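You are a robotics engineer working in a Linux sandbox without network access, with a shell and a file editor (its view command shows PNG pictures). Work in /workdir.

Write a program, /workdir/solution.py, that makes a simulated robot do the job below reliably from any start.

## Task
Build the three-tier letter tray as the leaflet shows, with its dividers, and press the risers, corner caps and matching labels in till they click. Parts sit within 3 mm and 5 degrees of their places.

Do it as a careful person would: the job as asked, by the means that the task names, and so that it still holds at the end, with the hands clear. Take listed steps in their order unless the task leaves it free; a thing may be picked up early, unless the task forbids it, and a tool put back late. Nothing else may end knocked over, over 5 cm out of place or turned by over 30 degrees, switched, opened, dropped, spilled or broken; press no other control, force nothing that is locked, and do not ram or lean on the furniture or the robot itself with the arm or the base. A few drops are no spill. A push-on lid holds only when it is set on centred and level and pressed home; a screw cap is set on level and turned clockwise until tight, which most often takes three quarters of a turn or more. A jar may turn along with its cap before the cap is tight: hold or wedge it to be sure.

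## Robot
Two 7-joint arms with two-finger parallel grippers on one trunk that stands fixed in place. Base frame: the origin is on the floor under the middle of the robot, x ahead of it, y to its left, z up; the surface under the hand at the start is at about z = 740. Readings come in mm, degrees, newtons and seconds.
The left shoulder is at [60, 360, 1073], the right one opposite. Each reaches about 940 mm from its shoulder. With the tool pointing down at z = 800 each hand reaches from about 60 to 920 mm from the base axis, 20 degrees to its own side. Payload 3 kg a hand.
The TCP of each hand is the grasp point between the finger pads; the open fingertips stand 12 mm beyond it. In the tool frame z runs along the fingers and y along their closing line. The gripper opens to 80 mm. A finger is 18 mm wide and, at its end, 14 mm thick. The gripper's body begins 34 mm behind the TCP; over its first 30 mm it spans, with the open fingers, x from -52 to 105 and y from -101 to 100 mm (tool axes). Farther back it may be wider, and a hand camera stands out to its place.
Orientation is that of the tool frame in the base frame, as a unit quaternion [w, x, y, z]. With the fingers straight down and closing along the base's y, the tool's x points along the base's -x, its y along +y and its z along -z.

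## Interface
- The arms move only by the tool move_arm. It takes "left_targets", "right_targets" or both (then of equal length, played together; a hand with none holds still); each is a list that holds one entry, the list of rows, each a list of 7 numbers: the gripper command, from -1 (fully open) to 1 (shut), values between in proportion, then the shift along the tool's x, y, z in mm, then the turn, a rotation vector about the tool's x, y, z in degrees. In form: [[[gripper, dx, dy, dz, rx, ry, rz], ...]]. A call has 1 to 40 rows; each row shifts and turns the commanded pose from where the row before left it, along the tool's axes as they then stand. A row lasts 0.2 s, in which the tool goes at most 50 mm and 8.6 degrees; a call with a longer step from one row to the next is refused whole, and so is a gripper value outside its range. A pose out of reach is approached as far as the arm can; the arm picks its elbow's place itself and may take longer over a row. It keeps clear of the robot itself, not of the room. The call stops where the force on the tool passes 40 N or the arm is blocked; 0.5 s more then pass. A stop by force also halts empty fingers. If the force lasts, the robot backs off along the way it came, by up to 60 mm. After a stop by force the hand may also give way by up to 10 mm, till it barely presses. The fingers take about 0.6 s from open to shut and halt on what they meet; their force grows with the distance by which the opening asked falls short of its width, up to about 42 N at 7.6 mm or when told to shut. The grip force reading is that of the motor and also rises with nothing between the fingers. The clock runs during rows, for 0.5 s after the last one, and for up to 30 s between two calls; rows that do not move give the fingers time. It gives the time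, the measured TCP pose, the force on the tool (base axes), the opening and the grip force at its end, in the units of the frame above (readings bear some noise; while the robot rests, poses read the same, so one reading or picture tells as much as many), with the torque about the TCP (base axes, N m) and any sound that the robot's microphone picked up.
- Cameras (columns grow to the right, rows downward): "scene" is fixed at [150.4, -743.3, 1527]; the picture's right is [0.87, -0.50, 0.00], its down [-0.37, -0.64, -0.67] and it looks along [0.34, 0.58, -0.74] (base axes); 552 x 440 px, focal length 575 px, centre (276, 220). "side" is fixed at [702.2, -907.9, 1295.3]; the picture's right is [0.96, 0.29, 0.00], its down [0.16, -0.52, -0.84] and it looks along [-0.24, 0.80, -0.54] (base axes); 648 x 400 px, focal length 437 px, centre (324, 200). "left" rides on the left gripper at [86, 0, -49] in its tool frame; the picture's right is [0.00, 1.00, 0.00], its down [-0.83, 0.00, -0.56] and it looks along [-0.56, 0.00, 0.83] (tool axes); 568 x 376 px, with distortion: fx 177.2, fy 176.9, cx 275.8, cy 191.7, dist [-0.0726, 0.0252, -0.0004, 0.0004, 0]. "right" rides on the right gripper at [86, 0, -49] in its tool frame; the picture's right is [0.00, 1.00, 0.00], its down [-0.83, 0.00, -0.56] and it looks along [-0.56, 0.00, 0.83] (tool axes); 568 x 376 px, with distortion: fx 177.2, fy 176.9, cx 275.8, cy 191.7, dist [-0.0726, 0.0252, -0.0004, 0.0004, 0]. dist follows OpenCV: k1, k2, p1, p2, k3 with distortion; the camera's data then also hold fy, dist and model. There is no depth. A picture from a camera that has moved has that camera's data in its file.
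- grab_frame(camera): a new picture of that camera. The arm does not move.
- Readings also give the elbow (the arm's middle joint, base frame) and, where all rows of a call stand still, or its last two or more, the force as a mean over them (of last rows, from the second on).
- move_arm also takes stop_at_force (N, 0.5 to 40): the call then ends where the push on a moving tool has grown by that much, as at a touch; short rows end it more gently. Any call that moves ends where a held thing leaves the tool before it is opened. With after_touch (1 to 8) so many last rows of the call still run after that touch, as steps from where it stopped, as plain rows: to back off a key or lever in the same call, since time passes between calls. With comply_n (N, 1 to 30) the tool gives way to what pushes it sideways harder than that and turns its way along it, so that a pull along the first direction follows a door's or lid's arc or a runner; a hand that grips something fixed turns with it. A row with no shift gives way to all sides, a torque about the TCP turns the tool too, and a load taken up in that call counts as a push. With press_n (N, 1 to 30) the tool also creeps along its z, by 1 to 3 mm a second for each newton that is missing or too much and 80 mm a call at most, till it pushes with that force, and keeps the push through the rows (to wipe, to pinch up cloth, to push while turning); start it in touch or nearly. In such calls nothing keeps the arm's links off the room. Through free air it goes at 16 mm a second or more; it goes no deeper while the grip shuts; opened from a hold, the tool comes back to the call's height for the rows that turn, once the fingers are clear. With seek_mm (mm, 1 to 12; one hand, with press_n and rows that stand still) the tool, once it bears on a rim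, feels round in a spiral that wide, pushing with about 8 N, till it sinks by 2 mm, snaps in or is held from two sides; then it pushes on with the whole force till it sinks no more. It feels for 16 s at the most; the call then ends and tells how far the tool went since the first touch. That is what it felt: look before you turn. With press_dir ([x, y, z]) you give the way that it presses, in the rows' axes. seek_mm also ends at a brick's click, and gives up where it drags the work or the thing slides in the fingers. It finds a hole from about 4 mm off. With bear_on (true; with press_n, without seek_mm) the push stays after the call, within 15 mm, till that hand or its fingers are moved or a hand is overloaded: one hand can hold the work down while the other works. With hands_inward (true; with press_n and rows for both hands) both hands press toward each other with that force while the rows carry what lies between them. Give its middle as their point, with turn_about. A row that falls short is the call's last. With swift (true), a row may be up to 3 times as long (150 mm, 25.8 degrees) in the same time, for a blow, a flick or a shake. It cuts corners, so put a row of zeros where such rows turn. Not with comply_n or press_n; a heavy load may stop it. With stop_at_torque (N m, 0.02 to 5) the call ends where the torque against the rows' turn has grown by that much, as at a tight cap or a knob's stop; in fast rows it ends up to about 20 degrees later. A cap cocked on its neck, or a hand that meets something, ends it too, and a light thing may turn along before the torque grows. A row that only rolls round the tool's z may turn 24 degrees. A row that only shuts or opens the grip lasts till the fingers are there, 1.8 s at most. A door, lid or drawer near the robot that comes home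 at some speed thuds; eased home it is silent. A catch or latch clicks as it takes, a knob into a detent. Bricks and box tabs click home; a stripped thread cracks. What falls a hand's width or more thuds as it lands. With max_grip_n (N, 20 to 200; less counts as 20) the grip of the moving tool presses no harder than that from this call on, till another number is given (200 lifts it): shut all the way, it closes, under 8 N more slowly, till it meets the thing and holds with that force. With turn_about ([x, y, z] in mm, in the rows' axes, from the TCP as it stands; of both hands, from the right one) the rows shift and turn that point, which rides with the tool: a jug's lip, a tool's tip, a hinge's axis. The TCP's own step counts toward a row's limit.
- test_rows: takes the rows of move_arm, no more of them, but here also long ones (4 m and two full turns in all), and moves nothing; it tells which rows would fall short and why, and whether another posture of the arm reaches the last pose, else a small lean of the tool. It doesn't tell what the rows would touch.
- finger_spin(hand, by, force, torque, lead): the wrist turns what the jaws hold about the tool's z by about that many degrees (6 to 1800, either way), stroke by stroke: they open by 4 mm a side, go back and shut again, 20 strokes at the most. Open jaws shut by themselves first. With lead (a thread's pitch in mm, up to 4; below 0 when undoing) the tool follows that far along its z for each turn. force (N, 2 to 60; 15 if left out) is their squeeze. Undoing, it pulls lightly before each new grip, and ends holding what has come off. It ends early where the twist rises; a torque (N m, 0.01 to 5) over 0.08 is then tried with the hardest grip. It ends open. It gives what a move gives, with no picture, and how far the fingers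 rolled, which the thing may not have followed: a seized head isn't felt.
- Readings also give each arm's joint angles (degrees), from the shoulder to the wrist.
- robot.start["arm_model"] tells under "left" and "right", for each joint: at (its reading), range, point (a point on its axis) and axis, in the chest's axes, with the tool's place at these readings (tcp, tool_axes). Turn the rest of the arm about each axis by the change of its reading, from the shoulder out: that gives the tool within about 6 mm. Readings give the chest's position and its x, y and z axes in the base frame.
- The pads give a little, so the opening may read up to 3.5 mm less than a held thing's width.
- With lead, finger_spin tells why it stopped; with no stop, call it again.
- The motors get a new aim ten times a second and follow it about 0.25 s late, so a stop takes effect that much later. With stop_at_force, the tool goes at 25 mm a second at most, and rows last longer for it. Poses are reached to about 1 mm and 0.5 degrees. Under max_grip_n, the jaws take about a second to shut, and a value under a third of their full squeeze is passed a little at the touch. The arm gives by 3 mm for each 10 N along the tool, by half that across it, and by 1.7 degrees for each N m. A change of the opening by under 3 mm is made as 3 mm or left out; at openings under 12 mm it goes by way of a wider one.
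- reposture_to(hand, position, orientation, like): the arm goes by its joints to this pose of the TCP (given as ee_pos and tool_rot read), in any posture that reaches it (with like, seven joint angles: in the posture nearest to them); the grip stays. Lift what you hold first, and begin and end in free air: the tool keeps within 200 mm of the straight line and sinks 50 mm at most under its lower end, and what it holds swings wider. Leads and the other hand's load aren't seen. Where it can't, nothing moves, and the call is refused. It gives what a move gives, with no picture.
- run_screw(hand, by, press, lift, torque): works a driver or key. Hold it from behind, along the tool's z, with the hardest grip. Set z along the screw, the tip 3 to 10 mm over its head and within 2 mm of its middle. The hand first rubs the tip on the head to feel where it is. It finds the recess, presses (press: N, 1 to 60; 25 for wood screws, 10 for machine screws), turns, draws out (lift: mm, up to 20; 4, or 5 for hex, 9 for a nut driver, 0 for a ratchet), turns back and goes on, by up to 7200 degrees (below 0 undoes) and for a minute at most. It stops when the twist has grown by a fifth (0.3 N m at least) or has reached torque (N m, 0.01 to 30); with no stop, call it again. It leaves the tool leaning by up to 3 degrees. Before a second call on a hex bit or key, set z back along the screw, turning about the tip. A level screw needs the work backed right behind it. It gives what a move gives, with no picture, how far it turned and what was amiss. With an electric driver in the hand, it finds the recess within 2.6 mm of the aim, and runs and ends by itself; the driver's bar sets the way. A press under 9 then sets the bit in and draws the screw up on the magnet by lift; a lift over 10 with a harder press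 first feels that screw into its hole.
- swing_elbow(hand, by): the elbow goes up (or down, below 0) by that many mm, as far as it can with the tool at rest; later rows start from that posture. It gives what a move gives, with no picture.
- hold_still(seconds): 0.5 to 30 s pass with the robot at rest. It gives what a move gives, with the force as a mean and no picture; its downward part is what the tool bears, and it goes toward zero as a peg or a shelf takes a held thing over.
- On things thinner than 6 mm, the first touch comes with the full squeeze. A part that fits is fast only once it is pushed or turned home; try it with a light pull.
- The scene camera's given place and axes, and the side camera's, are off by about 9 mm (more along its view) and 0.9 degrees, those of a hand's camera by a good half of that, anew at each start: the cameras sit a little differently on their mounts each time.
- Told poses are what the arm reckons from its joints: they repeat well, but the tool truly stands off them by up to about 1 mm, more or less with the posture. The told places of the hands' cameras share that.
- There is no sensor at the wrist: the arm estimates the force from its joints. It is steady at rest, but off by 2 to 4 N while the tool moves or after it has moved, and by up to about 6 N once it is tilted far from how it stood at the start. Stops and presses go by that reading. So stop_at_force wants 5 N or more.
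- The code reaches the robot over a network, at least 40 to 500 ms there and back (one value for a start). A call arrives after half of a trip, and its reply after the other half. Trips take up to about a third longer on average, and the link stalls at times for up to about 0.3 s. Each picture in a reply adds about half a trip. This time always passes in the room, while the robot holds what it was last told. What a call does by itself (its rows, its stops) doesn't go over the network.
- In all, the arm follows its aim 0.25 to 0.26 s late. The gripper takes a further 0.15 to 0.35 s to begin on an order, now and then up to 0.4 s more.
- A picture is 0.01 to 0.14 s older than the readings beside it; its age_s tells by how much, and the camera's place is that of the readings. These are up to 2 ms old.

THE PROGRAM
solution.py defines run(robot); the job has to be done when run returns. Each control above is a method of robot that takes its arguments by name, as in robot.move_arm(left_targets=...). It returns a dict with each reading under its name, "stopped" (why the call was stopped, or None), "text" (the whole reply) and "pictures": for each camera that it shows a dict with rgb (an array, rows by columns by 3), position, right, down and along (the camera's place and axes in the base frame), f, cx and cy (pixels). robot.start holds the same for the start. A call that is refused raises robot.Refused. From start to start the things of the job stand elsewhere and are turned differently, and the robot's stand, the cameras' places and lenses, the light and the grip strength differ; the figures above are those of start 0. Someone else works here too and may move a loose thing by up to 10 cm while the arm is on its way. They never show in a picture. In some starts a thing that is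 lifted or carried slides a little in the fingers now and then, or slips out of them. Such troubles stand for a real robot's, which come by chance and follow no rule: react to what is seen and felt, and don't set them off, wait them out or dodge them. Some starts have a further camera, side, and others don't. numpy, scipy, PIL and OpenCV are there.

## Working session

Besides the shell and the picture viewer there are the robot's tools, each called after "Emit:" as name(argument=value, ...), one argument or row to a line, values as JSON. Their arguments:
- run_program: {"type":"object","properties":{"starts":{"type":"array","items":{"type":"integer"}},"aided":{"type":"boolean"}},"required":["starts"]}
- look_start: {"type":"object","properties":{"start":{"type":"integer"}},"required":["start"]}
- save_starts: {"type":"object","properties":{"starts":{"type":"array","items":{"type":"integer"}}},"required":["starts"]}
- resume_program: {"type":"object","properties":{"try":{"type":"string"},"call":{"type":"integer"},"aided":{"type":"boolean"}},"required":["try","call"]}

Start 0 reads:
time_s: 0.0
left_ee_pos: [575.0, 110.2, 1003.0]
left_tool_rot: [0.0, 0.0, 1.0, 0.001]
left_force: [0.0, 0.0, 0.0]
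left_ft_torque: [0.0, 0.0, 0.0]
left_opening: 80.0
left_gripper_force: 0.1
left_joint angles: [20.3, 8.4, 5.7, 118.4, -1.2, 53.3, 26.7]
left_elbow: [176.8, 308.1, 1373.9]
right_ee_pos: [432.1, -278.8, 1072.2]
right_tool_rot: [0.0, 0.0, 1.0, 0.0]
right_force: [0.0, 0.0, 0.0]
right_ft_torque: [0.0, 0.0, 0.0]
right_opening: 80.0
right_gripper_force: 0.0
right_joint angles: [7.6, -29.7, 4.4, 147.9, 2.4, 61.8, 10.2]
right_elbow: [-24.9, -364.8, 1388.0]
chest position: [-0.1, 0.0, 1073.0]
chest axes: [[1.0, 0.0004, 0.0], [-0.0004, 1.0, 0.0], [0.0, 0.0, 1.0]]
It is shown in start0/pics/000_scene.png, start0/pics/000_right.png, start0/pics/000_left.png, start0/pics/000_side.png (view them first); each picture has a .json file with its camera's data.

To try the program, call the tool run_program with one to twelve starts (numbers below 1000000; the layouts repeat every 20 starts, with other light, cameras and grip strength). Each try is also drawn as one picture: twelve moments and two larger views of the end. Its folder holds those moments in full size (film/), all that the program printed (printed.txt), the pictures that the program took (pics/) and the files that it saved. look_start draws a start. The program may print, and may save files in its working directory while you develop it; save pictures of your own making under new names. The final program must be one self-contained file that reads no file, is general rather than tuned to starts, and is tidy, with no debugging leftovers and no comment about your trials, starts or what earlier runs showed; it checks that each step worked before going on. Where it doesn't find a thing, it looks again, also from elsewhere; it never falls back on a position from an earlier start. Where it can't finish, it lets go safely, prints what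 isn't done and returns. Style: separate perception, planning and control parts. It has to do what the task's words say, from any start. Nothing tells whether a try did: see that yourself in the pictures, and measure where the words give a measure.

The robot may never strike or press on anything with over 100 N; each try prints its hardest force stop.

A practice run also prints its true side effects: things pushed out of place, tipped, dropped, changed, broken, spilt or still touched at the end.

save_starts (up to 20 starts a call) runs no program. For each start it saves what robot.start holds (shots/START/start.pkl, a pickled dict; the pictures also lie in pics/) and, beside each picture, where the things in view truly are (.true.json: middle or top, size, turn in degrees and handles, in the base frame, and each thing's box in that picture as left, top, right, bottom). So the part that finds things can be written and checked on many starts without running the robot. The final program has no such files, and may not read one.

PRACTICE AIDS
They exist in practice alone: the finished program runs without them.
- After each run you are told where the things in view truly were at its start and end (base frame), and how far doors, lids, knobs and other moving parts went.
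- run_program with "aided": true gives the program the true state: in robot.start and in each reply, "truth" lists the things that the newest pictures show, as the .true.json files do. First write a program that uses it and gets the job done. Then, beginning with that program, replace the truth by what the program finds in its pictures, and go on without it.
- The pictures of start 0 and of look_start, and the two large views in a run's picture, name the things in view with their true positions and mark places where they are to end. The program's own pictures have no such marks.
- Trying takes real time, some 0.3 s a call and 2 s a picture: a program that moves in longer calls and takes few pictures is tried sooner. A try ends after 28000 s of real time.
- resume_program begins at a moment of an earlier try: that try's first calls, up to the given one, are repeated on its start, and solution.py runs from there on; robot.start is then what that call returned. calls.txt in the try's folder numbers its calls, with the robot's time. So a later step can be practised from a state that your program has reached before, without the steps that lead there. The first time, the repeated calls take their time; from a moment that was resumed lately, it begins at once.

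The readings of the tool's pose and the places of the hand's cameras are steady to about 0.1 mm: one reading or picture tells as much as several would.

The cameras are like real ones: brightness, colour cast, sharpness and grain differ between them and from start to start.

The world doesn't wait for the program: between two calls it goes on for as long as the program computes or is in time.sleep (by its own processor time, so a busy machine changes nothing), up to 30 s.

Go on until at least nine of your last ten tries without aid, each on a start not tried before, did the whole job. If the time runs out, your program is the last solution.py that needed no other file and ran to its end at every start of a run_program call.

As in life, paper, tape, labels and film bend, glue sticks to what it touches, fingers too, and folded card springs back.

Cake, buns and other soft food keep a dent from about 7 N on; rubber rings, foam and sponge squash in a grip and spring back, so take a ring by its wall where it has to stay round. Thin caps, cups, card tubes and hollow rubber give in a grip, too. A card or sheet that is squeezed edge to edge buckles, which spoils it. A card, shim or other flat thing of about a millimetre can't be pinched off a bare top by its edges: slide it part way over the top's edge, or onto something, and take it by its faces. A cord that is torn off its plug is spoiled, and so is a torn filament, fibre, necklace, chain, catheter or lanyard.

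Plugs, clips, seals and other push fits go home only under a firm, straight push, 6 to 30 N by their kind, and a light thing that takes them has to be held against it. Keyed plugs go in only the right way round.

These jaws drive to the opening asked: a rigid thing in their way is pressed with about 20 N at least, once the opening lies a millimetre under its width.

```bash
cd /workdir; ls -laR . | head -50; cat start0/pics/*.json; nproc; free -g; python3 -V
```

```text
.:
total 16
drwxr-xr-x  4 agent agent 4096 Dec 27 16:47 .
drwxr-xr-x 22 root  root  4096 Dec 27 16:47 ..
drwxr-xr-x  2 agent agent 4096 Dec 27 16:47 pics
drwxr-xr-x  3 agent agent 4096 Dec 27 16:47 start0

./pics:
total 8
drwxr-xr-x 2 agent agent 4096 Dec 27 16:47 .
drwxr-xr-x 4 agent agent 4096 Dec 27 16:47 ..

./start0:
total 12
drwxr-xr-x 3 agent agent 4096 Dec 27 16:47 .
drwxr-xr-x 4 agent agent 4096 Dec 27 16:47 ..
drwxr-xr-x 2 agent agent 4096 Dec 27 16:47 pics

./start0/pics:
total 1424
drwxr-xr-x 2 agent agent   4096 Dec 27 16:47 .
drwxr-xr-x 3 agent agent   4096 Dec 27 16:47 ..
-rw-r--r-- 1 agent agent    271 Jan  1  1970 000_left.json
-rw-r--r-- 1 agent agent 274160 Jan  1  1970 000_left.png
-rw-r--r-- 1 agent agent    273 Jan  1  1970 000_right.json
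-rw-r--r-- 1 agent agent 322411 Jan  1  1970 000_right.png
-rw-r--r-- 1 agent agent    195 Jan  1  1970 000_scene.json
-rw-r--r-- 1 agent agent 450043 Jan  1  1970 000_scene.png
-rw-r--r-- 1 agent agent    196 Jan  1  1970 000_side.json
-rw-r--r-- 1 agent agent 381510 Jan  1  1970 000_side.png
{"position": [488.6, 110.9, 1050.9], "right": [0.0001, 1.0, 0.0012], "down": [0.8253, -0.0008, 0.5647], "along": [0.5647, 0.001, -0.8253], "f": 177.2, "cx": 275.8, "cy": 191.7, "fy": 176.9, "dist": [-0.0726, 0.0252, -0.0004, 0.0004, 0], "model": "radial", "age_s": 0.033}{"position": [345.8, -278.0, 1120.7], "right": [-0.0007, 1.0, -0.0009], "down": [0.8258, 0.0011, 0.564], "along": [0.564, -0.0004, -0.8258], "f": 177.2, "cx": 275.8, "cy": 191.7, "fy": 176.9, "dist": [-0.0726, 0.0252, -0.0004, 0.0004, 0], "model": "radial", "age_s": 0.043}{"position": [150.4, -743.3, 1527.0], "right": [0.8673, -0.4978, 0.0], "down": [-0.368, -0.6412, -0.6733], "along": [0.3352, 0.584, -0.7394], "f": 575.2, "cx": 276.0, "cy": 220.0, "age_s": 0.031}{"position": [702.2, -907.9, 1295.3], "right": [0.9576, 0.2879, 0.0], "down": [0.1562, -0.5194, -0.8401], "along": [-0.2419, 0.8045, -0.5424], "f": 436.9, "cx": 324.0, "cy": 200.0, "age_s": 0.034}2
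               total        used        free      shared  buff/cache   available
Mem:               3           0           3           0           0           3
Swap:              0           0           0
Python 3.13.15
```

View /workdir/start0/pics/000_scene.png

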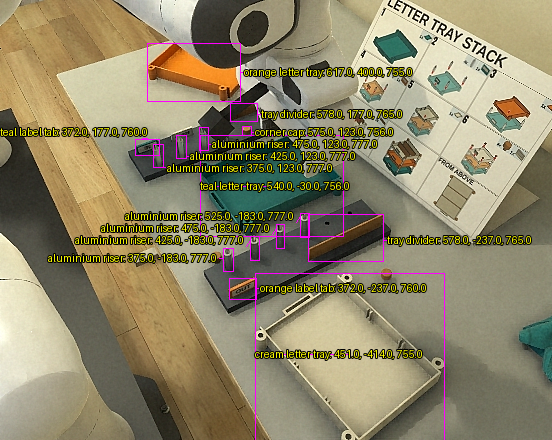

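View /workdir/start0/pics/000_right.png

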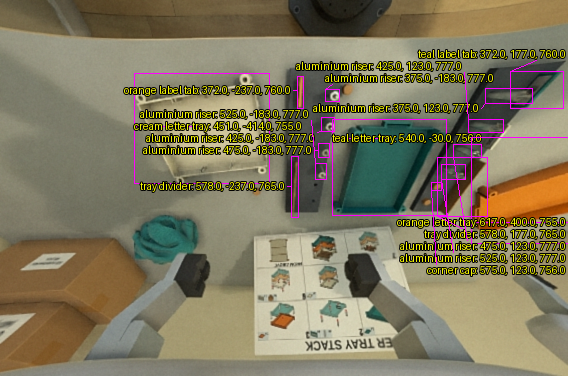

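View /workdir/start0/pics/000_left.png

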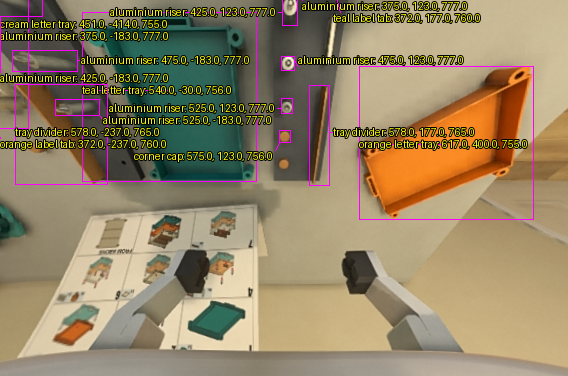

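View /workdir/start0/pics/000_side.png

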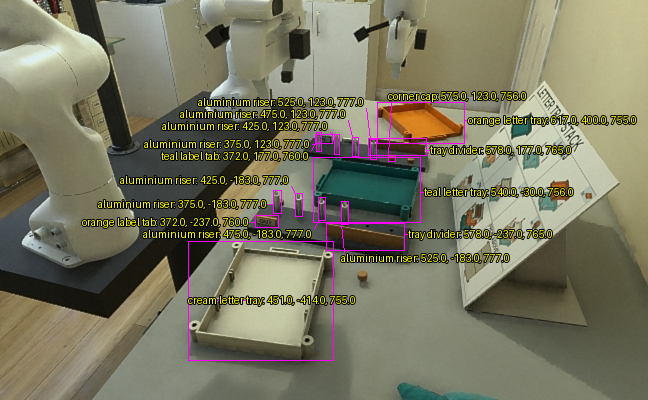

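Emit:
save_starts(
  starts=[0,1,2,3,4,5,6,7,8,9,10,11,12,13,14,15,16,17,18,19],
)

```text
shots/0: start.pkl, pics/000_scene.true.json, pics/000_right.true.json, pics/000_left.true.json, pics/000_side.true.json
shots/1: start.pkl, pics/000_scene.true.json, pics/000_right.true.json, pics/000_left.true.json, pics/000_side.true.json
shots/2: start.pkl, pics/000_scene.true.json, pics/000_right.true.json, pics/000_left.true.json, pics/000_side.true.json
shots/3: start.pkl, pics/000_scene.true.json, pics/000_right.true.json, pics/000_left.true.json, pics/000_side.true.json
shots/4: start.pkl, pics/000_scene.true.json, pics/000_right.true.json, pics/000_left.true.json, pics/000_side.true.json
shots/5: start.pkl, pics/000_scene.true.json, pics/000_right.true.json, pics/000_left.true.json, pics/000_side.true.json
shots/6: start.pkl, pics/000_scene.true.json, pics/000_right.true.json, pics/000_left.true.json, pics/000_side.true.json
shots/7: start.pkl, pics/000_scene.true.json, pics/000_right.true.json, pics/000_left.true.json, pics/000_side.true.json
shots/8: start.pkl, pics/000_scene.true.json, pics/000_right.true.json, pics/000_left.true.json, pics/000_side.true.json
shots/9: start.pkl, pics/000_scene.true.json, pics/000_right.true.json, pics/000_left.true.json, pics/000_side.true.json
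shots/10: start.pkl, pics/000_scene.true.json, pics/000_right.true.json, pics/000_left.true.json, pics/000_side.true.json
shots/11: start.pkl, pics/000_scene.true.json, pics/000_right.true.json, pics/000_left.true.json, pics/000_side.true.json
shots/12: start.pkl, pics/000_scene.true.json, pics/000_right.true.json, pics/000_left.true.json, pics/000_side.true.json
shots/13: start.pkl, pics/000_scene.true.json, pics/000_right.true.json, pics/000_left.true.json, pics/000_side.true.json
shots/14: start.pkl, pics/000_scene.true.json, pics/000_right.true.json, pics/000_left.true.json, pics/000_side.true.json
shots/15: start.pkl, pics/000_scene.true.json, pics/000_right.true.json, pics/000_left.true.json, pics/000_side.true.json
shots/16: start.pkl, pics/000_scene.true.json, pics/000_right.true.json, pics/000_left.true.json, pics/000_side.true.json
shots/17: start.pkl, pics/000_scene.true.json, pics/000_right.true.json, pics/000_left.true.json, pics/000_side.true.json
shots/18: start.pkl, pics/000_scene.true.json, pics/000_right.true.json, pics/000_left.true.json, pics/000_side.true.json
shots/19: start.pkl, pics/000_scene.true.json, pics/000_right.true.json, pics/000_left.true.json, pics/000_side.true.json
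```

```bash
cd /workdir; ls -la shots/0 shots/0/pics; for c in scene right left side; do echo == $c; cat shots/0/pics/000_$c.true.json; echo; done; python3 -c "
import pickle
d=pickle.load(open('shots/0/start.pkl','rb'))
for k,v in d.items():
    if k=='pictures':
        for c,p in v.items(): print(c,{a:(b if a!='rgb' else b.shape) for a,b in p.items()})
    else: print(k,':',v)
"; pip list 2>/dev/null
```

```text
shots/0:
total 2740
drwxr-xr-x  3 agent agent    4096 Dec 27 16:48 .
drwxr-xr-x 22 agent agent    4096 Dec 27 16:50 ..
drwxr-xr-x  2 agent agent    4096 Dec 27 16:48 pics
-rw-r--r--  1 agent agent 2792870 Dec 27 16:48 start.pkl

shots/0/pics:
total 1404
drwxr-xr-x 2 agent agent   4096 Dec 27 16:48 .
drwxr-xr-x 3 agent agent   4096 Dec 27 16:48 ..
-rw-r--r-- 1 agent agent    271 Jan  1  1970 000_left.json
-rw-r--r-- 1 agent agent 262284 Jan  1  1970 000_left.png
-rw-r--r-- 1 agent agent   2794 Jan  1  1970 000_left.true.json
-rw-r--r-- 1 agent agent    273 Jan  1  1970 000_right.json
-rw-r--r-- 1 agent agent 309501 Jan  1  1970 000_right.png
-rw-r--r-- 1 agent agent   2804 Jan  1  1970 000_right.true.json
-rw-r--r-- 1 agent agent    195 Jan  1  1970 000_scene.json
-rw-r--r-- 1 agent agent 442827 Jan  1  1970 000_scene.png
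-rw-r--r-- 1 agent agent   2779 Jan  1  1970 000_scene.true.json
-rw-r--r-- 1 agent agent    196 Jan  1  1970 000_side.json
-rw-r--r-- 1 agent agent 371108 Jan  1  1970 000_side.png
-rw-r--r-- 1 agent agent   2809 Jan  1  1970 000_side.true.json
== scene
{"time_s": 0.0, "things": [{"name": "teal letter tray", "centre": [540.0, -30.0, 756.0], "size": [194.0, 232.0, 32.0], "yaw": -90.0, "tilt": 0, "foot_top_z": [740.0, 772.0], "box": [200, 135, 343, 236]}, {"name": "orange letter tray", "centre": [617.0, 400.0, 755.0], "size": [194.0, 232.0, 30.0], "yaw": 33.0, "tilt": 0, "foot_top_z": [740.0, 770.0], "box": [147, 43, 240, 101]}, {"name": "cream letter tray", "centre": [451.0, -414.0, 755.0], "size": [194.0, 232.0, 30.0], "yaw": -173.0, "tilt": 0, "foot_top_z": [740.0, 770.0], "box": [255, 273, 444, 440]}, {"name": "tray divider", "centre": [578.0, 177.0, 765.0], "size": [155.0, 3.0, 38.0], "yaw": 0.0, "tilt": 0, "foot_top_z": [746.0, 784.0], "box": [230, 103, 257, 121]}, {"name": "tray divider", "centre": [578.0, -237.0, 765.0], "size": [155.0, 3.0, 38.0], "yaw": 0.0, "tilt": 0, "foot_top_z": [746.0, 784.0], "box": [308, 214, 383, 261]}, {"name": "aluminium riser", "centre": [375.0, 123.0, 777.0], "size": [14.0, 14.0, 61.0], "yaw": -90.0, "tilt": 0, "foot_top_z": [746.0, 807.0], "box": [153, 144, 163, 167]}, {"name": "aluminium riser", "centre": [375.0, -183.0, 777.0], "size": [14.0, 14.0, 61.0], "yaw": -90.0, "tilt": 0, "foot_top_z": [746.0, 807.0], "box": [223, 248, 233, 271]}, {"name": "aluminium riser", "centre": [425.0, 123.0, 777.0], "size": [14.0, 14.0, 61.0], "yaw": -90.0, "tilt": 0, "foot_top_z": [746.0, 807.0], "box": [176, 135, 186, 158]}, {"name": "aluminium riser", "centre": [425.0, -183.0, 777.0], "size": [14.0, 14.0, 61.0], "yaw": -90.0, "tilt": 0, "foot_top_z":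 [746.0, 807.0], "box": [250, 236, 259, 260]}, {"name": "teal label tab", "centre": [372.0, 177.0, 760.0], "size": [48.0, 5.0, 28.0], "yaw": 0.0, "tilt": 0, "foot_top_z": [746.0, 774.0], "box": [135, 139, 159, 155]}, {"name": "aluminium riser", "centre": [475.0, 123.0, 777.0], "size": [14.0, 14.0, 61.0], "yaw": -90.0, "tilt": 0, "foot_top_z": [746.0, 807.0], "box": [199, 127, 208, 150]}, {"name": "aluminium riser", "centre": [475.0, -183.0, 777.0], "size": [14.0, 14.0, 61.0], "yaw": -90.0, "tilt": 0, "foot_top_z": [746.0, 807.0], "box": [276, 224, 284, 248]}, {"name": "aluminium riser", "centre": [525.0, 123.0, 777.0], "size": [14.0, 14.0, 61.0], "yaw": -90.0, "tilt": 0, "foot_top_z": [746.0, 807.0]}, {"name": "aluminium riser", "centre": [525.0, -183.0, 777.0], "size": [14.0, 14.0, 61.0], "yaw": -90.0, "tilt": 0, "foot_top_z": [746.0, 807.0], "box": [300, 213, 309, 237]}, {"name": "orange label tab", "centre": [372.0, -237.0, 760.0], "size": [48.0, 5.0, 28.0], "yaw": 0.0, "tilt": 0, "foot_top_z": [746.0, 774.0], "box": [229, 278, 256, 299]}, {"name": "corner cap", "centre": [575.0, 123.0, 756.0], "size": [18.0, 18.0, 19.0], "yaw": -90.0, "tilt": 0, "foot_top_z": [746.0, 765.0], "box": [242, 126, 251, 135]}]}
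== right
{"time_s": 0.0, "things": [{"name": "teal letter tray", "centre": [540.0, -30.0, 756.0], "size": [194.0, 232.0, 32.0], "yaw": -90.0, "tilt": 0, "foot_top_z": [740.0, 772.0], "box": [332, 119, 446, 215]}, {"name": "orange letter tray", "centre": [617.0, 400.0, 755.0], "size": [194.0, 232.0, 30.0], "yaw": 33.0, "tilt": 0, "foot_top_z": [740.0, 770.0], "box": [471, 137, 671, 243]}, {"name": "cream letter tray", "centre": [451.0, -414.0, 755.0], "size": [194.0, 232.0, 30.0], "yaw": -173.0, "tilt": 0, "foot_top_z": [740.0, 770.0], "box": [134, 73, 269, 183]}, {"name": "tray divider", "centre": [578.0, 177.0, 765.0], "size": [155.0, 3.0, 38.0], "yaw": 0.0, "tilt": 0, "foot_top_z": [746.0, 784.0], "box": [437, 157, 487, 216]}, {"name": "tray divider", "centre": [578.0, -237.0, 765.0], "size": [155.0, 3.0, 38.0], "yaw": 0.0, "tilt": 0, "foot_top_z": [746.0, 784.0], "box": [291, 156, 298, 217]}, {"name": "aluminium riser", "centre": [375.0, 123.0, 777.0], "size": [14.0, 14.0, 61.0], "yaw": -90.0, "tilt": 0, "foot_top_z": [746.0, 807.0], "box": [485, 88, 532, 103]}, {"name": "aluminium riser", "centre": [375.0, -183.0, 777.0], "size": [14.0, 14.0, 61.0], "yaw": -90.0, "tilt": 0, "foot_top_z": [746.0, 807.0], "box": [325, 89, 339, 101]}, {"name": "aluminium riser", "centre": [425.0, 123.0, 777.0], "size": [14.0, 14.0, 61.0], "yaw": -90.0, "tilt": 0, "foot_top_z": [746.0, 807.0], "box": [468, 119, 503, 132]}, {"name": "aluminium riser", "centre": [425.0, -183.0, 777.0], "size": [14.0, 14.0, 61.0], "yaw": -90.0, "tilt": 0, "foot_top_z": [746.0, 807.0], "box": [321, 117, 334, 131]}, {"name": "teal label tab", "centre": [372.0, 177.0, 760.0], "size": [48.0, 5.0, 28.0], "yaw": 0.0, "tilt": 0, "foot_top_z": [746.0, 774.0], "box": [510, 71, 563, 108]}, {"name": "aluminium riser",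 "centre": [475.0, 123.0, 777.0], "size": [14.0, 14.0, 61.0], "yaw": -90.0, "tilt": 0, "foot_top_z": [746.0, 807.0], "box": [453, 144, 481, 157]}, {"name": "aluminium riser", "centre": [475.0, -183.0, 777.0], "size": [14.0, 14.0, 61.0], "yaw": -90.0, "tilt": 0, "foot_top_z": [746.0, 807.0], "box": [318, 143, 329, 157]}, {"name": "aluminium riser", "centre": [525.0, 123.0, 777.0], "size": [14.0, 14.0, 61.0], "yaw": -90.0, "tilt": 0, "foot_top_z": [746.0, 807.0], "box": [441, 164, 465, 179]}, {"name": "aluminium riser", "centre": [525.0, -183.0, 777.0], "size": [14.0, 14.0, 61.0], "yaw": -90.0, "tilt": 0, "foot_top_z": [746.0, 807.0], "box": [315, 163, 326, 179]}, {"name": "orange label tab", "centre": [372.0, -237.0, 760.0], "size": [48.0, 5.0, 28.0], "yaw": 0.0, "tilt": 0, "foot_top_z": [746.0, 774.0], "box": [297, 76, 303, 108]}, {"name": "corner cap", "centre": [575.0, 123.0, 756.0], "size": [18.0, 18.0, 19.0], "yaw": -90.0, "tilt": 0, "foot_top_z": [746.0, 765.0], "box": [431, 182, 441, 190]}]}
== left
{"time_s": 0.0, "things": [{"name": "teal letter tray", "centre": [540.0, -30.0, 756.0], "size": [194.0, 232.0, 32.0], "yaw": -90.0, "tilt": 0, "foot_top_z": [740.0, 772.0], "box": [82, 12, 256, 181]}, {"name": "orange letter tray", "centre": [617.0, 400.0, 755.0], "size": [194.0, 232.0, 30.0], "yaw": 33.0, "tilt": 0, "foot_top_z": [740.0, 770.0], "box": [359, 66, 533, 219]}, {"name": "cream letter tray", "centre": [451.0, -414.0, 755.0], "size": [194.0, 232.0, 30.0], "yaw": -173.0, "tilt": 0, "foot_top_z": [740.0, 770.0], "box": [-386, -234, 28, 128]}, {"name": "tray divider", "centre": [578.0, 177.0, 765.0], "size": [155.0, 3.0, 38.0], "yaw": 0.0, "tilt": 0, "foot_top_z": [746.0, 784.0], "box": [309, 85, 329, 185]}, {"name": "tray divider", "centre": [578.0, -237.0, 765.0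], "size": [155.0, 3.0, 38.0], "yaw": 0.0, "tilt": 0, "foot_top_z": [746.0, 784.0], "box": [15, 84, 107, 184]}, {"name": "aluminium riser", "centre": [375.0, 123.0, 777.0], "size": [14.0, 14.0, 61.0], "yaw": -90.0, "tilt": 0, "foot_top_z": [746.0, 807.0], "box": [283, -57, 298, -37]}, {"name": "aluminium riser", "centre": [375.0, -183.0, 777.0], "size": [14.0, 14.0, 61.0], "yaw": -90.0, "tilt": 0, "foot_top_z": [746.0, 807.0], "box": [-139, -150, -35, -84]}, {"name": "aluminium riser", "centre": [425.0, 123.0, 777.0], "size": [14.0, 14.0, 61.0], "yaw": -90.0, "tilt": 0, "foot_top_z": [746.0, 807.0], "box": [282, -3, 297, 25]}, {"name": "aluminium riser", "centre": [425.0, -183.0, 777.0], "size": [14.0, 14.0, 61.0], "yaw": -90.0, "tilt": 0, "foot_top_z": [746.0, 807.0], "box": [-85, -51, 42, 16]}, {"name": "teal label tab", "centre": [372.0, 177.0, 760.0], "size": [48.0, 5.0, 28.0], "yaw": 0.0, "tilt": 0, "foot_top_z": [746.0, 774.0], "box": [333, -59, 348, -16]}, {"name": "aluminium riser", "centre": [475.0, 123.0, 777.0], "size": [14.0, 14.0, 61.0], "yaw": -90.0, "tilt": 0, "foot_top_z": [746.0, 807.0], "box": [281, 56, 294, 70]}, {"name": "aluminium riser", "centre": [475.0, -183.0, 777.0], "size": [14.0, 14.0, 61.0], "yaw": -90.0, "tilt": 0, "foot_top_z": [746.0, 807.0], "box": [12, 50, 77, 71]}, {"name": "aluminium riser", "centre": [525.0, 123.0, 777.0], "size": [14.0, 14.0, 61.0], "yaw": -90.0, "tilt": 0, "foot_top_z": [746.0, 807.0], "box": [281, 98, 292, 113]}, {"name": "aluminium riser", "centre": [525.0, -183.0, 777.0], "size": [14.0, 14.0, 61.0], "yaw": -90.0, "tilt": 0, "foot_top_z": [746.0, 807.0], "box": [55, 99, 99, 115]}, {"name": "orange label tab", "centre": [372.0, -237.0, 760.0], "size": [48.0, 5.0, 28.0], "yaw": 0.0, "tilt": 0, "foot_top_z": [746.0,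 774.0], "box": [-285, -210, -96, -73]}, {"name": "corner cap", "centre": [575.0, 123.0, 756.0], "size": [18.0, 18.0, 19.0], "yaw": -90.0, "tilt": 0, "foot_top_z": [746.0, 765.0], "box": [279, 130, 290, 142]}]}
== side
{"time_s": 0.0, "things": [{"name": "teal letter tray", "centre": [540.0, -30.0, 756.0], "size": [194.0, 232.0, 32.0], "yaw": -90.0, "tilt": 0, "foot_top_z": [740.0, 772.0], "box": [313, 157, 420, 222]}, {"name": "orange letter tray", "centre": [617.0, 400.0, 755.0], "size": [194.0, 232.0, 30.0], "yaw": 33.0, "tilt": 0, "foot_top_z": [740.0, 770.0], "box": [377, 102, 464, 143]}, {"name": "cream letter tray", "centre": [451.0, -414.0, 755.0], "size": [194.0, 232.0, 30.0], "yaw": -173.0, "tilt": 0, "foot_top_z": [740.0, 770.0], "box": [188, 241, 333, 360]}, {"name": "tray divider", "centre": [578.0, 177.0, 765.0], "size": [155.0, 3.0, 38.0], "yaw": 0.0, "tilt": 0, "foot_top_z": [746.0, 784.0], "box": [368, 138, 426, 155]}, {"name": "tray divider", "centre": [578.0, -237.0, 765.0], "size": [155.0, 3.0, 38.0], "yaw": 0.0, "tilt": 0, "foot_top_z": [746.0, 784.0], "box": [326, 223, 404, 250]}, {"name": "aluminium riser", "centre": [375.0, 123.0, 777.0], "size": [14.0, 14.0, 61.0], "yaw": -90.0, "tilt": 0, "foot_top_z": [746.0, 807.0], "box": [316, 132, 321, 151]}, {"name": "aluminium riser", "centre": [375.0, -183.0, 777.0], "size": [14.0, 14.0, 61.0], "yaw": -90.0, "tilt": 0, "foot_top_z": [746.0, 807.0], "box": [273, 190, 281, 213]}, {"name": "aluminium riser", "centre": [425.0, 123.0, 777.0], "size": [14.0, 14.0, 61.0], "yaw": -90.0, "tilt": 0, "foot_top_z": [746.0, 807.0], "box": [334, 134, 339, 154]}, {"name": "aluminium riser", "centre": [425.0, -183.0, 777.0], "size": [14.0, 14.0, 61.0], "yaw": -90.0, "tilt": 0, "foot_top_z": [746.0, 807.0], "box": [295,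 193, 302, 216]}, {"name": "teal label tab", "centre": [372.0, 177.0, 760.0], "size": [48.0, 5.0, 28.0], "yaw": 0.0, "tilt": 0, "foot_top_z": [746.0, 774.0], "box": [315, 134, 332, 143]}, {"name": "aluminium riser", "centre": [475.0, 123.0, 777.0], "size": [14.0, 14.0, 61.0], "yaw": -90.0, "tilt": 0, "foot_top_z": [746.0, 807.0], "box": [352, 137, 358, 156]}, {"name": "aluminium riser", "centre": [475.0, -183.0, 777.0], "size": [14.0, 14.0, 61.0], "yaw": -90.0, "tilt": 0, "foot_top_z": [746.0, 807.0], "box": [318, 197, 325, 220]}, {"name": "aluminium riser", "centre": [525.0, 123.0, 777.0], "size": [14.0, 14.0, 61.0], "yaw": -90.0, "tilt": 0, "foot_top_z": [746.0, 807.0], "box": [370, 139, 376, 159]}, {"name": "aluminium riser", "centre": [525.0, -183.0, 777.0], "size": [14.0, 14.0, 61.0], "yaw": -90.0, "tilt": 0, "foot_top_z": [746.0, 807.0], "box": [341, 201, 348, 224]}, {"name": "orange label tab", "centre": [372.0, -237.0, 760.0], "size": [48.0, 5.0, 28.0], "yaw": 0.0, "tilt": 0, "foot_top_z": [746.0, 774.0], "box": [255, 215, 278, 227]}, {"name": "corner cap", "centre": [575.0, 123.0, 756.0], "size": [18.0, 18.0, 19.0], "yaw": -90.0, "tilt": 0, "foot_top_z": [746.0, 765.0], "box": [388, 155, 395, 161]}]}
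stopped : None
text : time_s: 0.0
left_ee_pos: [575.0, 110.2, 1003.0]
left_tool_rot: [0.0, 0.0, 1.0, 0.001]
left_force: [0.0, 0.0, 0.0]
left_ft_torque: [0.0, 0.0, 0.0]
left_opening: 80.0
left_gripper_force: 0.1
left_joint angles: [20.3, 8.4, 5.7, 118.4, -1.2, 53.3, 26.7]
left_elbow: [176.8, 308.1, 1373.9]
right_ee_pos: [432.1, -278.8, 1072.2]
right_tool_rot: [0.0, 0.0, 1.0, 0.0]
right_force: [0.0, 0.0, 0.0]
right_ft_torque: [0.0, 0.0, 0.0]
right_opening: 80.0
right_gripper_force: 0.0
right_joint angles: [7.6, -29.7, 4.4, 147.9, 2.4, 61.8, 10.2]
right_elbow: [-24.9, -364.8, 1388.0]
chest position: [-0.1, 0.0, 1073.0]
chest axes: [[1.0, 0.0004, 0.0], [-0.0004, 1.0, 0.0], [0.0, 0.0, 1.0]]
time_s : 0.0
left_ee_pos : [575.0, 110.2, 1003.0]
left_tool_rot : [0.0, 0.0, 1.0, 0.001]
left_force : [0.0, 0.0, 0.0]
left_ft_torque : [0.0, 0.0, 0.0]
left_opening : 80.0
left_gripper_force : 0.1
left_joint angles : [20.3, 8.4, 5.7, 118.4, -1.2, 53.3, 26.7]
left_elbow : [176.8, 308.1, 1373.9]
right_ee_pos : [432.1, -278.8, 1072.2]
right_tool_rot : [0.0, 0.0, 1.0, 0.0]
right_force : [0.0, 0.0, 0.0]
right_ft_torque : [0.0, 0.0, 0.0]
right_opening : 80.0
right_gripper_force : 0.0
right_joint angles : [7.6, -29.7, 4.4, 147.9, 2.4, 61.8, 10.2]
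right_elbow : [-24.9, -364.8, 1388.0]
chest position : [-0.1, 0.0, 1073.0]
chest axes : [[1.0, 0.0004, 0.0], [-0.0004, 1.0, 0.0], [0.0, 0.0, 1.0]]
scene {'position': array([ 150.4, -743.3, 1527. ]), 'right': array([ 0.8673, -0.4978,  0.    ]), 'down': array([-0.368 , -0.6412, -0.6733]), 'along': array([ 0.3352,  0.584 , -0.7394]), 'f': 575.2, 'cx': 276.0, 'cy': 220.0, 'age_s': 0.031, 'rgb': (440, 552, 3)}
right {'position': array([ 345.8, -278. , 1120.7]), 'right': array([-7.e-04,  1.e+00, -9.e-04]), 'down': array([0.8258, 0.0011, 0.564 ]), 'along': array([ 5.640e-01, -4.000e-04, -8.258e-01]), 'f': 177.2, 'cx': 275.8, 'cy': 191.7, 'fy': 176.9, 'dist': array([-0.0726,  0.0252, -0.0004,  0.0004,  0.    ]), 'model': 'radial', 'age_s': 0.043, 'rgb': (376, 568, 3)}
left {'position': array([ 488.6,  110.9, 1050.9]), 'right': array([1.0e-04, 1.0e+00, 1.2e-03]), 'down': array([ 8.253e-01, -8.000e-04,  5.647e-01]), 'along': array([ 0.5647,  0.001 , -0.8253]), 'f': 177.2, 'cx': 275.8, 'cy': 191.7, 'fy': 176.9, 'dist': array([-0.0726,  0.0252, -0.0004,  0.0004,  0.    ]), 'model': 'radial', 'age_s': 0.033, 'rgb': (376, 568, 3)}
side {'position': array([ 702.2, -907.9, 1295.3]), 'right': array([0.9576, 0.2879, 0.    ]), 'down': array([ 0.1562, -0.5194, -0.8401]), 'along': array([-0.2419,  0.8045, -0.5424]), 'f': 436.9, 'cx': 324.0, 'cy': 200.0, 'age_s': 0.034, 'rgb': (400, 648, 3)}
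arm_model : {'left': {'at': [20.33, 8.41, 5.75, 118.39, -1.18, 53.26, 26.71], 'range': [[-164.0, 164.0], [-99.0, 99.0], [-164.0, 164.0], [6.0, 174.0], [-164.0, 164.0], [-33.0, 179.0], [-209.0, 119.0]], 'point': [[60.0, 360.0, 0.0], [60.0, 360.0, 0.0], [103.4, 343.9, 312.6], [176.6, 308.0, 300.6], [496.4, 149.2, 136.9], [496.4, 149.2, 136.9], [575.1, 109.8, 29.9]], 'axis': [[0.0, 0.0, -1.0], [0.3475, 0.9377, 0.0], [-0.1372, 0.0508, -0.9892], [0.4386, 0.8986, -0.0147], [-0.7161, 0.3593, 0.5984], [0.4497, 0.8932, 0.0019], [-0.0006, -0.0018, 1.0]], 'slides': [False, False, False, False, False, False, False], 'tcp': [575.2, 110.0, -70.1], 'tool_axes': [[-1.0, 0.0003, -0.0006], [0.0003, 1.0, 0.0018], [0.0006, 0.0018, -1.0]]}, 'right': {'at': [7.59, -29.72, 4.36, 147.87, 2.44, 61.81, 10.21], 'range': [[-164.0, 164.0], [-99.0, 99.0], [-164.0, 164.0], [6.0, 174.0], [-164.0, 164.0], [-33.0, 179.0], [-209.0, 119.0]], 'point': [[60.0, -360.0, 0.0], [60.0, -360.0, 0.0], [-95.3, -380.7, 274.4], [-25.3, -365.0, 315.2], [345.4, -294.6, 206.4], [345.4, -294.6, 206.4], [432.0, -279.0, 99.4]], 'axis': [[0.0, 0.0, 1.0], [-0.1321, 0.9912, 0.0], [-0.4915, -0.0655, 0.8684], [-0.1971, 0.9797, -0.0377], [0.8673, 0.1563, -0.4725], [-0.1775, 0.9841, -0.0002], [-0.0002, -0.0002, -1.0]], 'slides': [False, False, False, False, False, False, False], 'tcp': [432.0, -279.0, -0.6], 'tool_axes': [[-1.0, -0.0003, 0.0002], [-0.0003, 1.0, -0.0002], [-0.0002, -0.0002, -1.0]]}}
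```

```bash
cd /workdir; mkdir -p v; cat > mont.py <<'E'
import sys,cv2,numpy as np
def mont(files,cols,out,scale=1,labels=None):
    ims=[]
    for i,f in enumerate(files):
        im=cv2.imread(f) if isinstance(f,str) else f
        if im is None: im=np.zeros((100,100,3),np.uint8)
        if scale!=1: im=cv2.resize(im,None,fx=scale,fy=scale,interpolation=cv2.INTER_CUBIC if scale>1 else cv2.INTER_AREA)
        im=im.copy()
        if labels: cv2.putText(im,str(labels[i]),(5,18),0,0.55,(0,255,255),2)
        ims.append(im)
    h=max(i.shape[0] for i in ims); w=max(i.shape[1] for i in ims)
    rows=(len(ims)+cols-1)//cols
    M=np.zeros((rows*h,cols*w,3),np.uint8)
    for k,im in enumerate(ims):
        r,c=divmod(k,cols); M[r*h:r*h+im.shape[0],c*w:c*w+im.shape[1]]=im
    cv2.imwrite(out,M)
E
python3 -c "
from mont import *
mont([f'shots/{i}/pics/000_scene.png' for i in range(0,9)],3,'v/a.png',labels=list(range(9)))
mont([f'shots/{i}/pics/000_scene.png' for i in range(9,20)],4,'v/b.png',labels=list(range(9,20)),scale=0.9)
im=cv2.imread('shots/0/pics/000_scene.png')
cv2.imwrite('v/c.png',cv2.resize(im[0:240,330:552],None,fx=5,fy=5,interpolation=cv2.INTER_CUBIC))
"; python3 -c "
import numpy,scipy,cv2,PIL; print(numpy.__version__,scipy.__version__,cv2.__version__,PIL.__version__)
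import matplotlib"
```

```text
2.3.5 1.16.1 4.12.0 12.3.0Traceback (most recent call last):
  File "<string>", line 3, in <module>
    import matplotlib
ModuleNotFoundError: No module named 'matplotlib'
```

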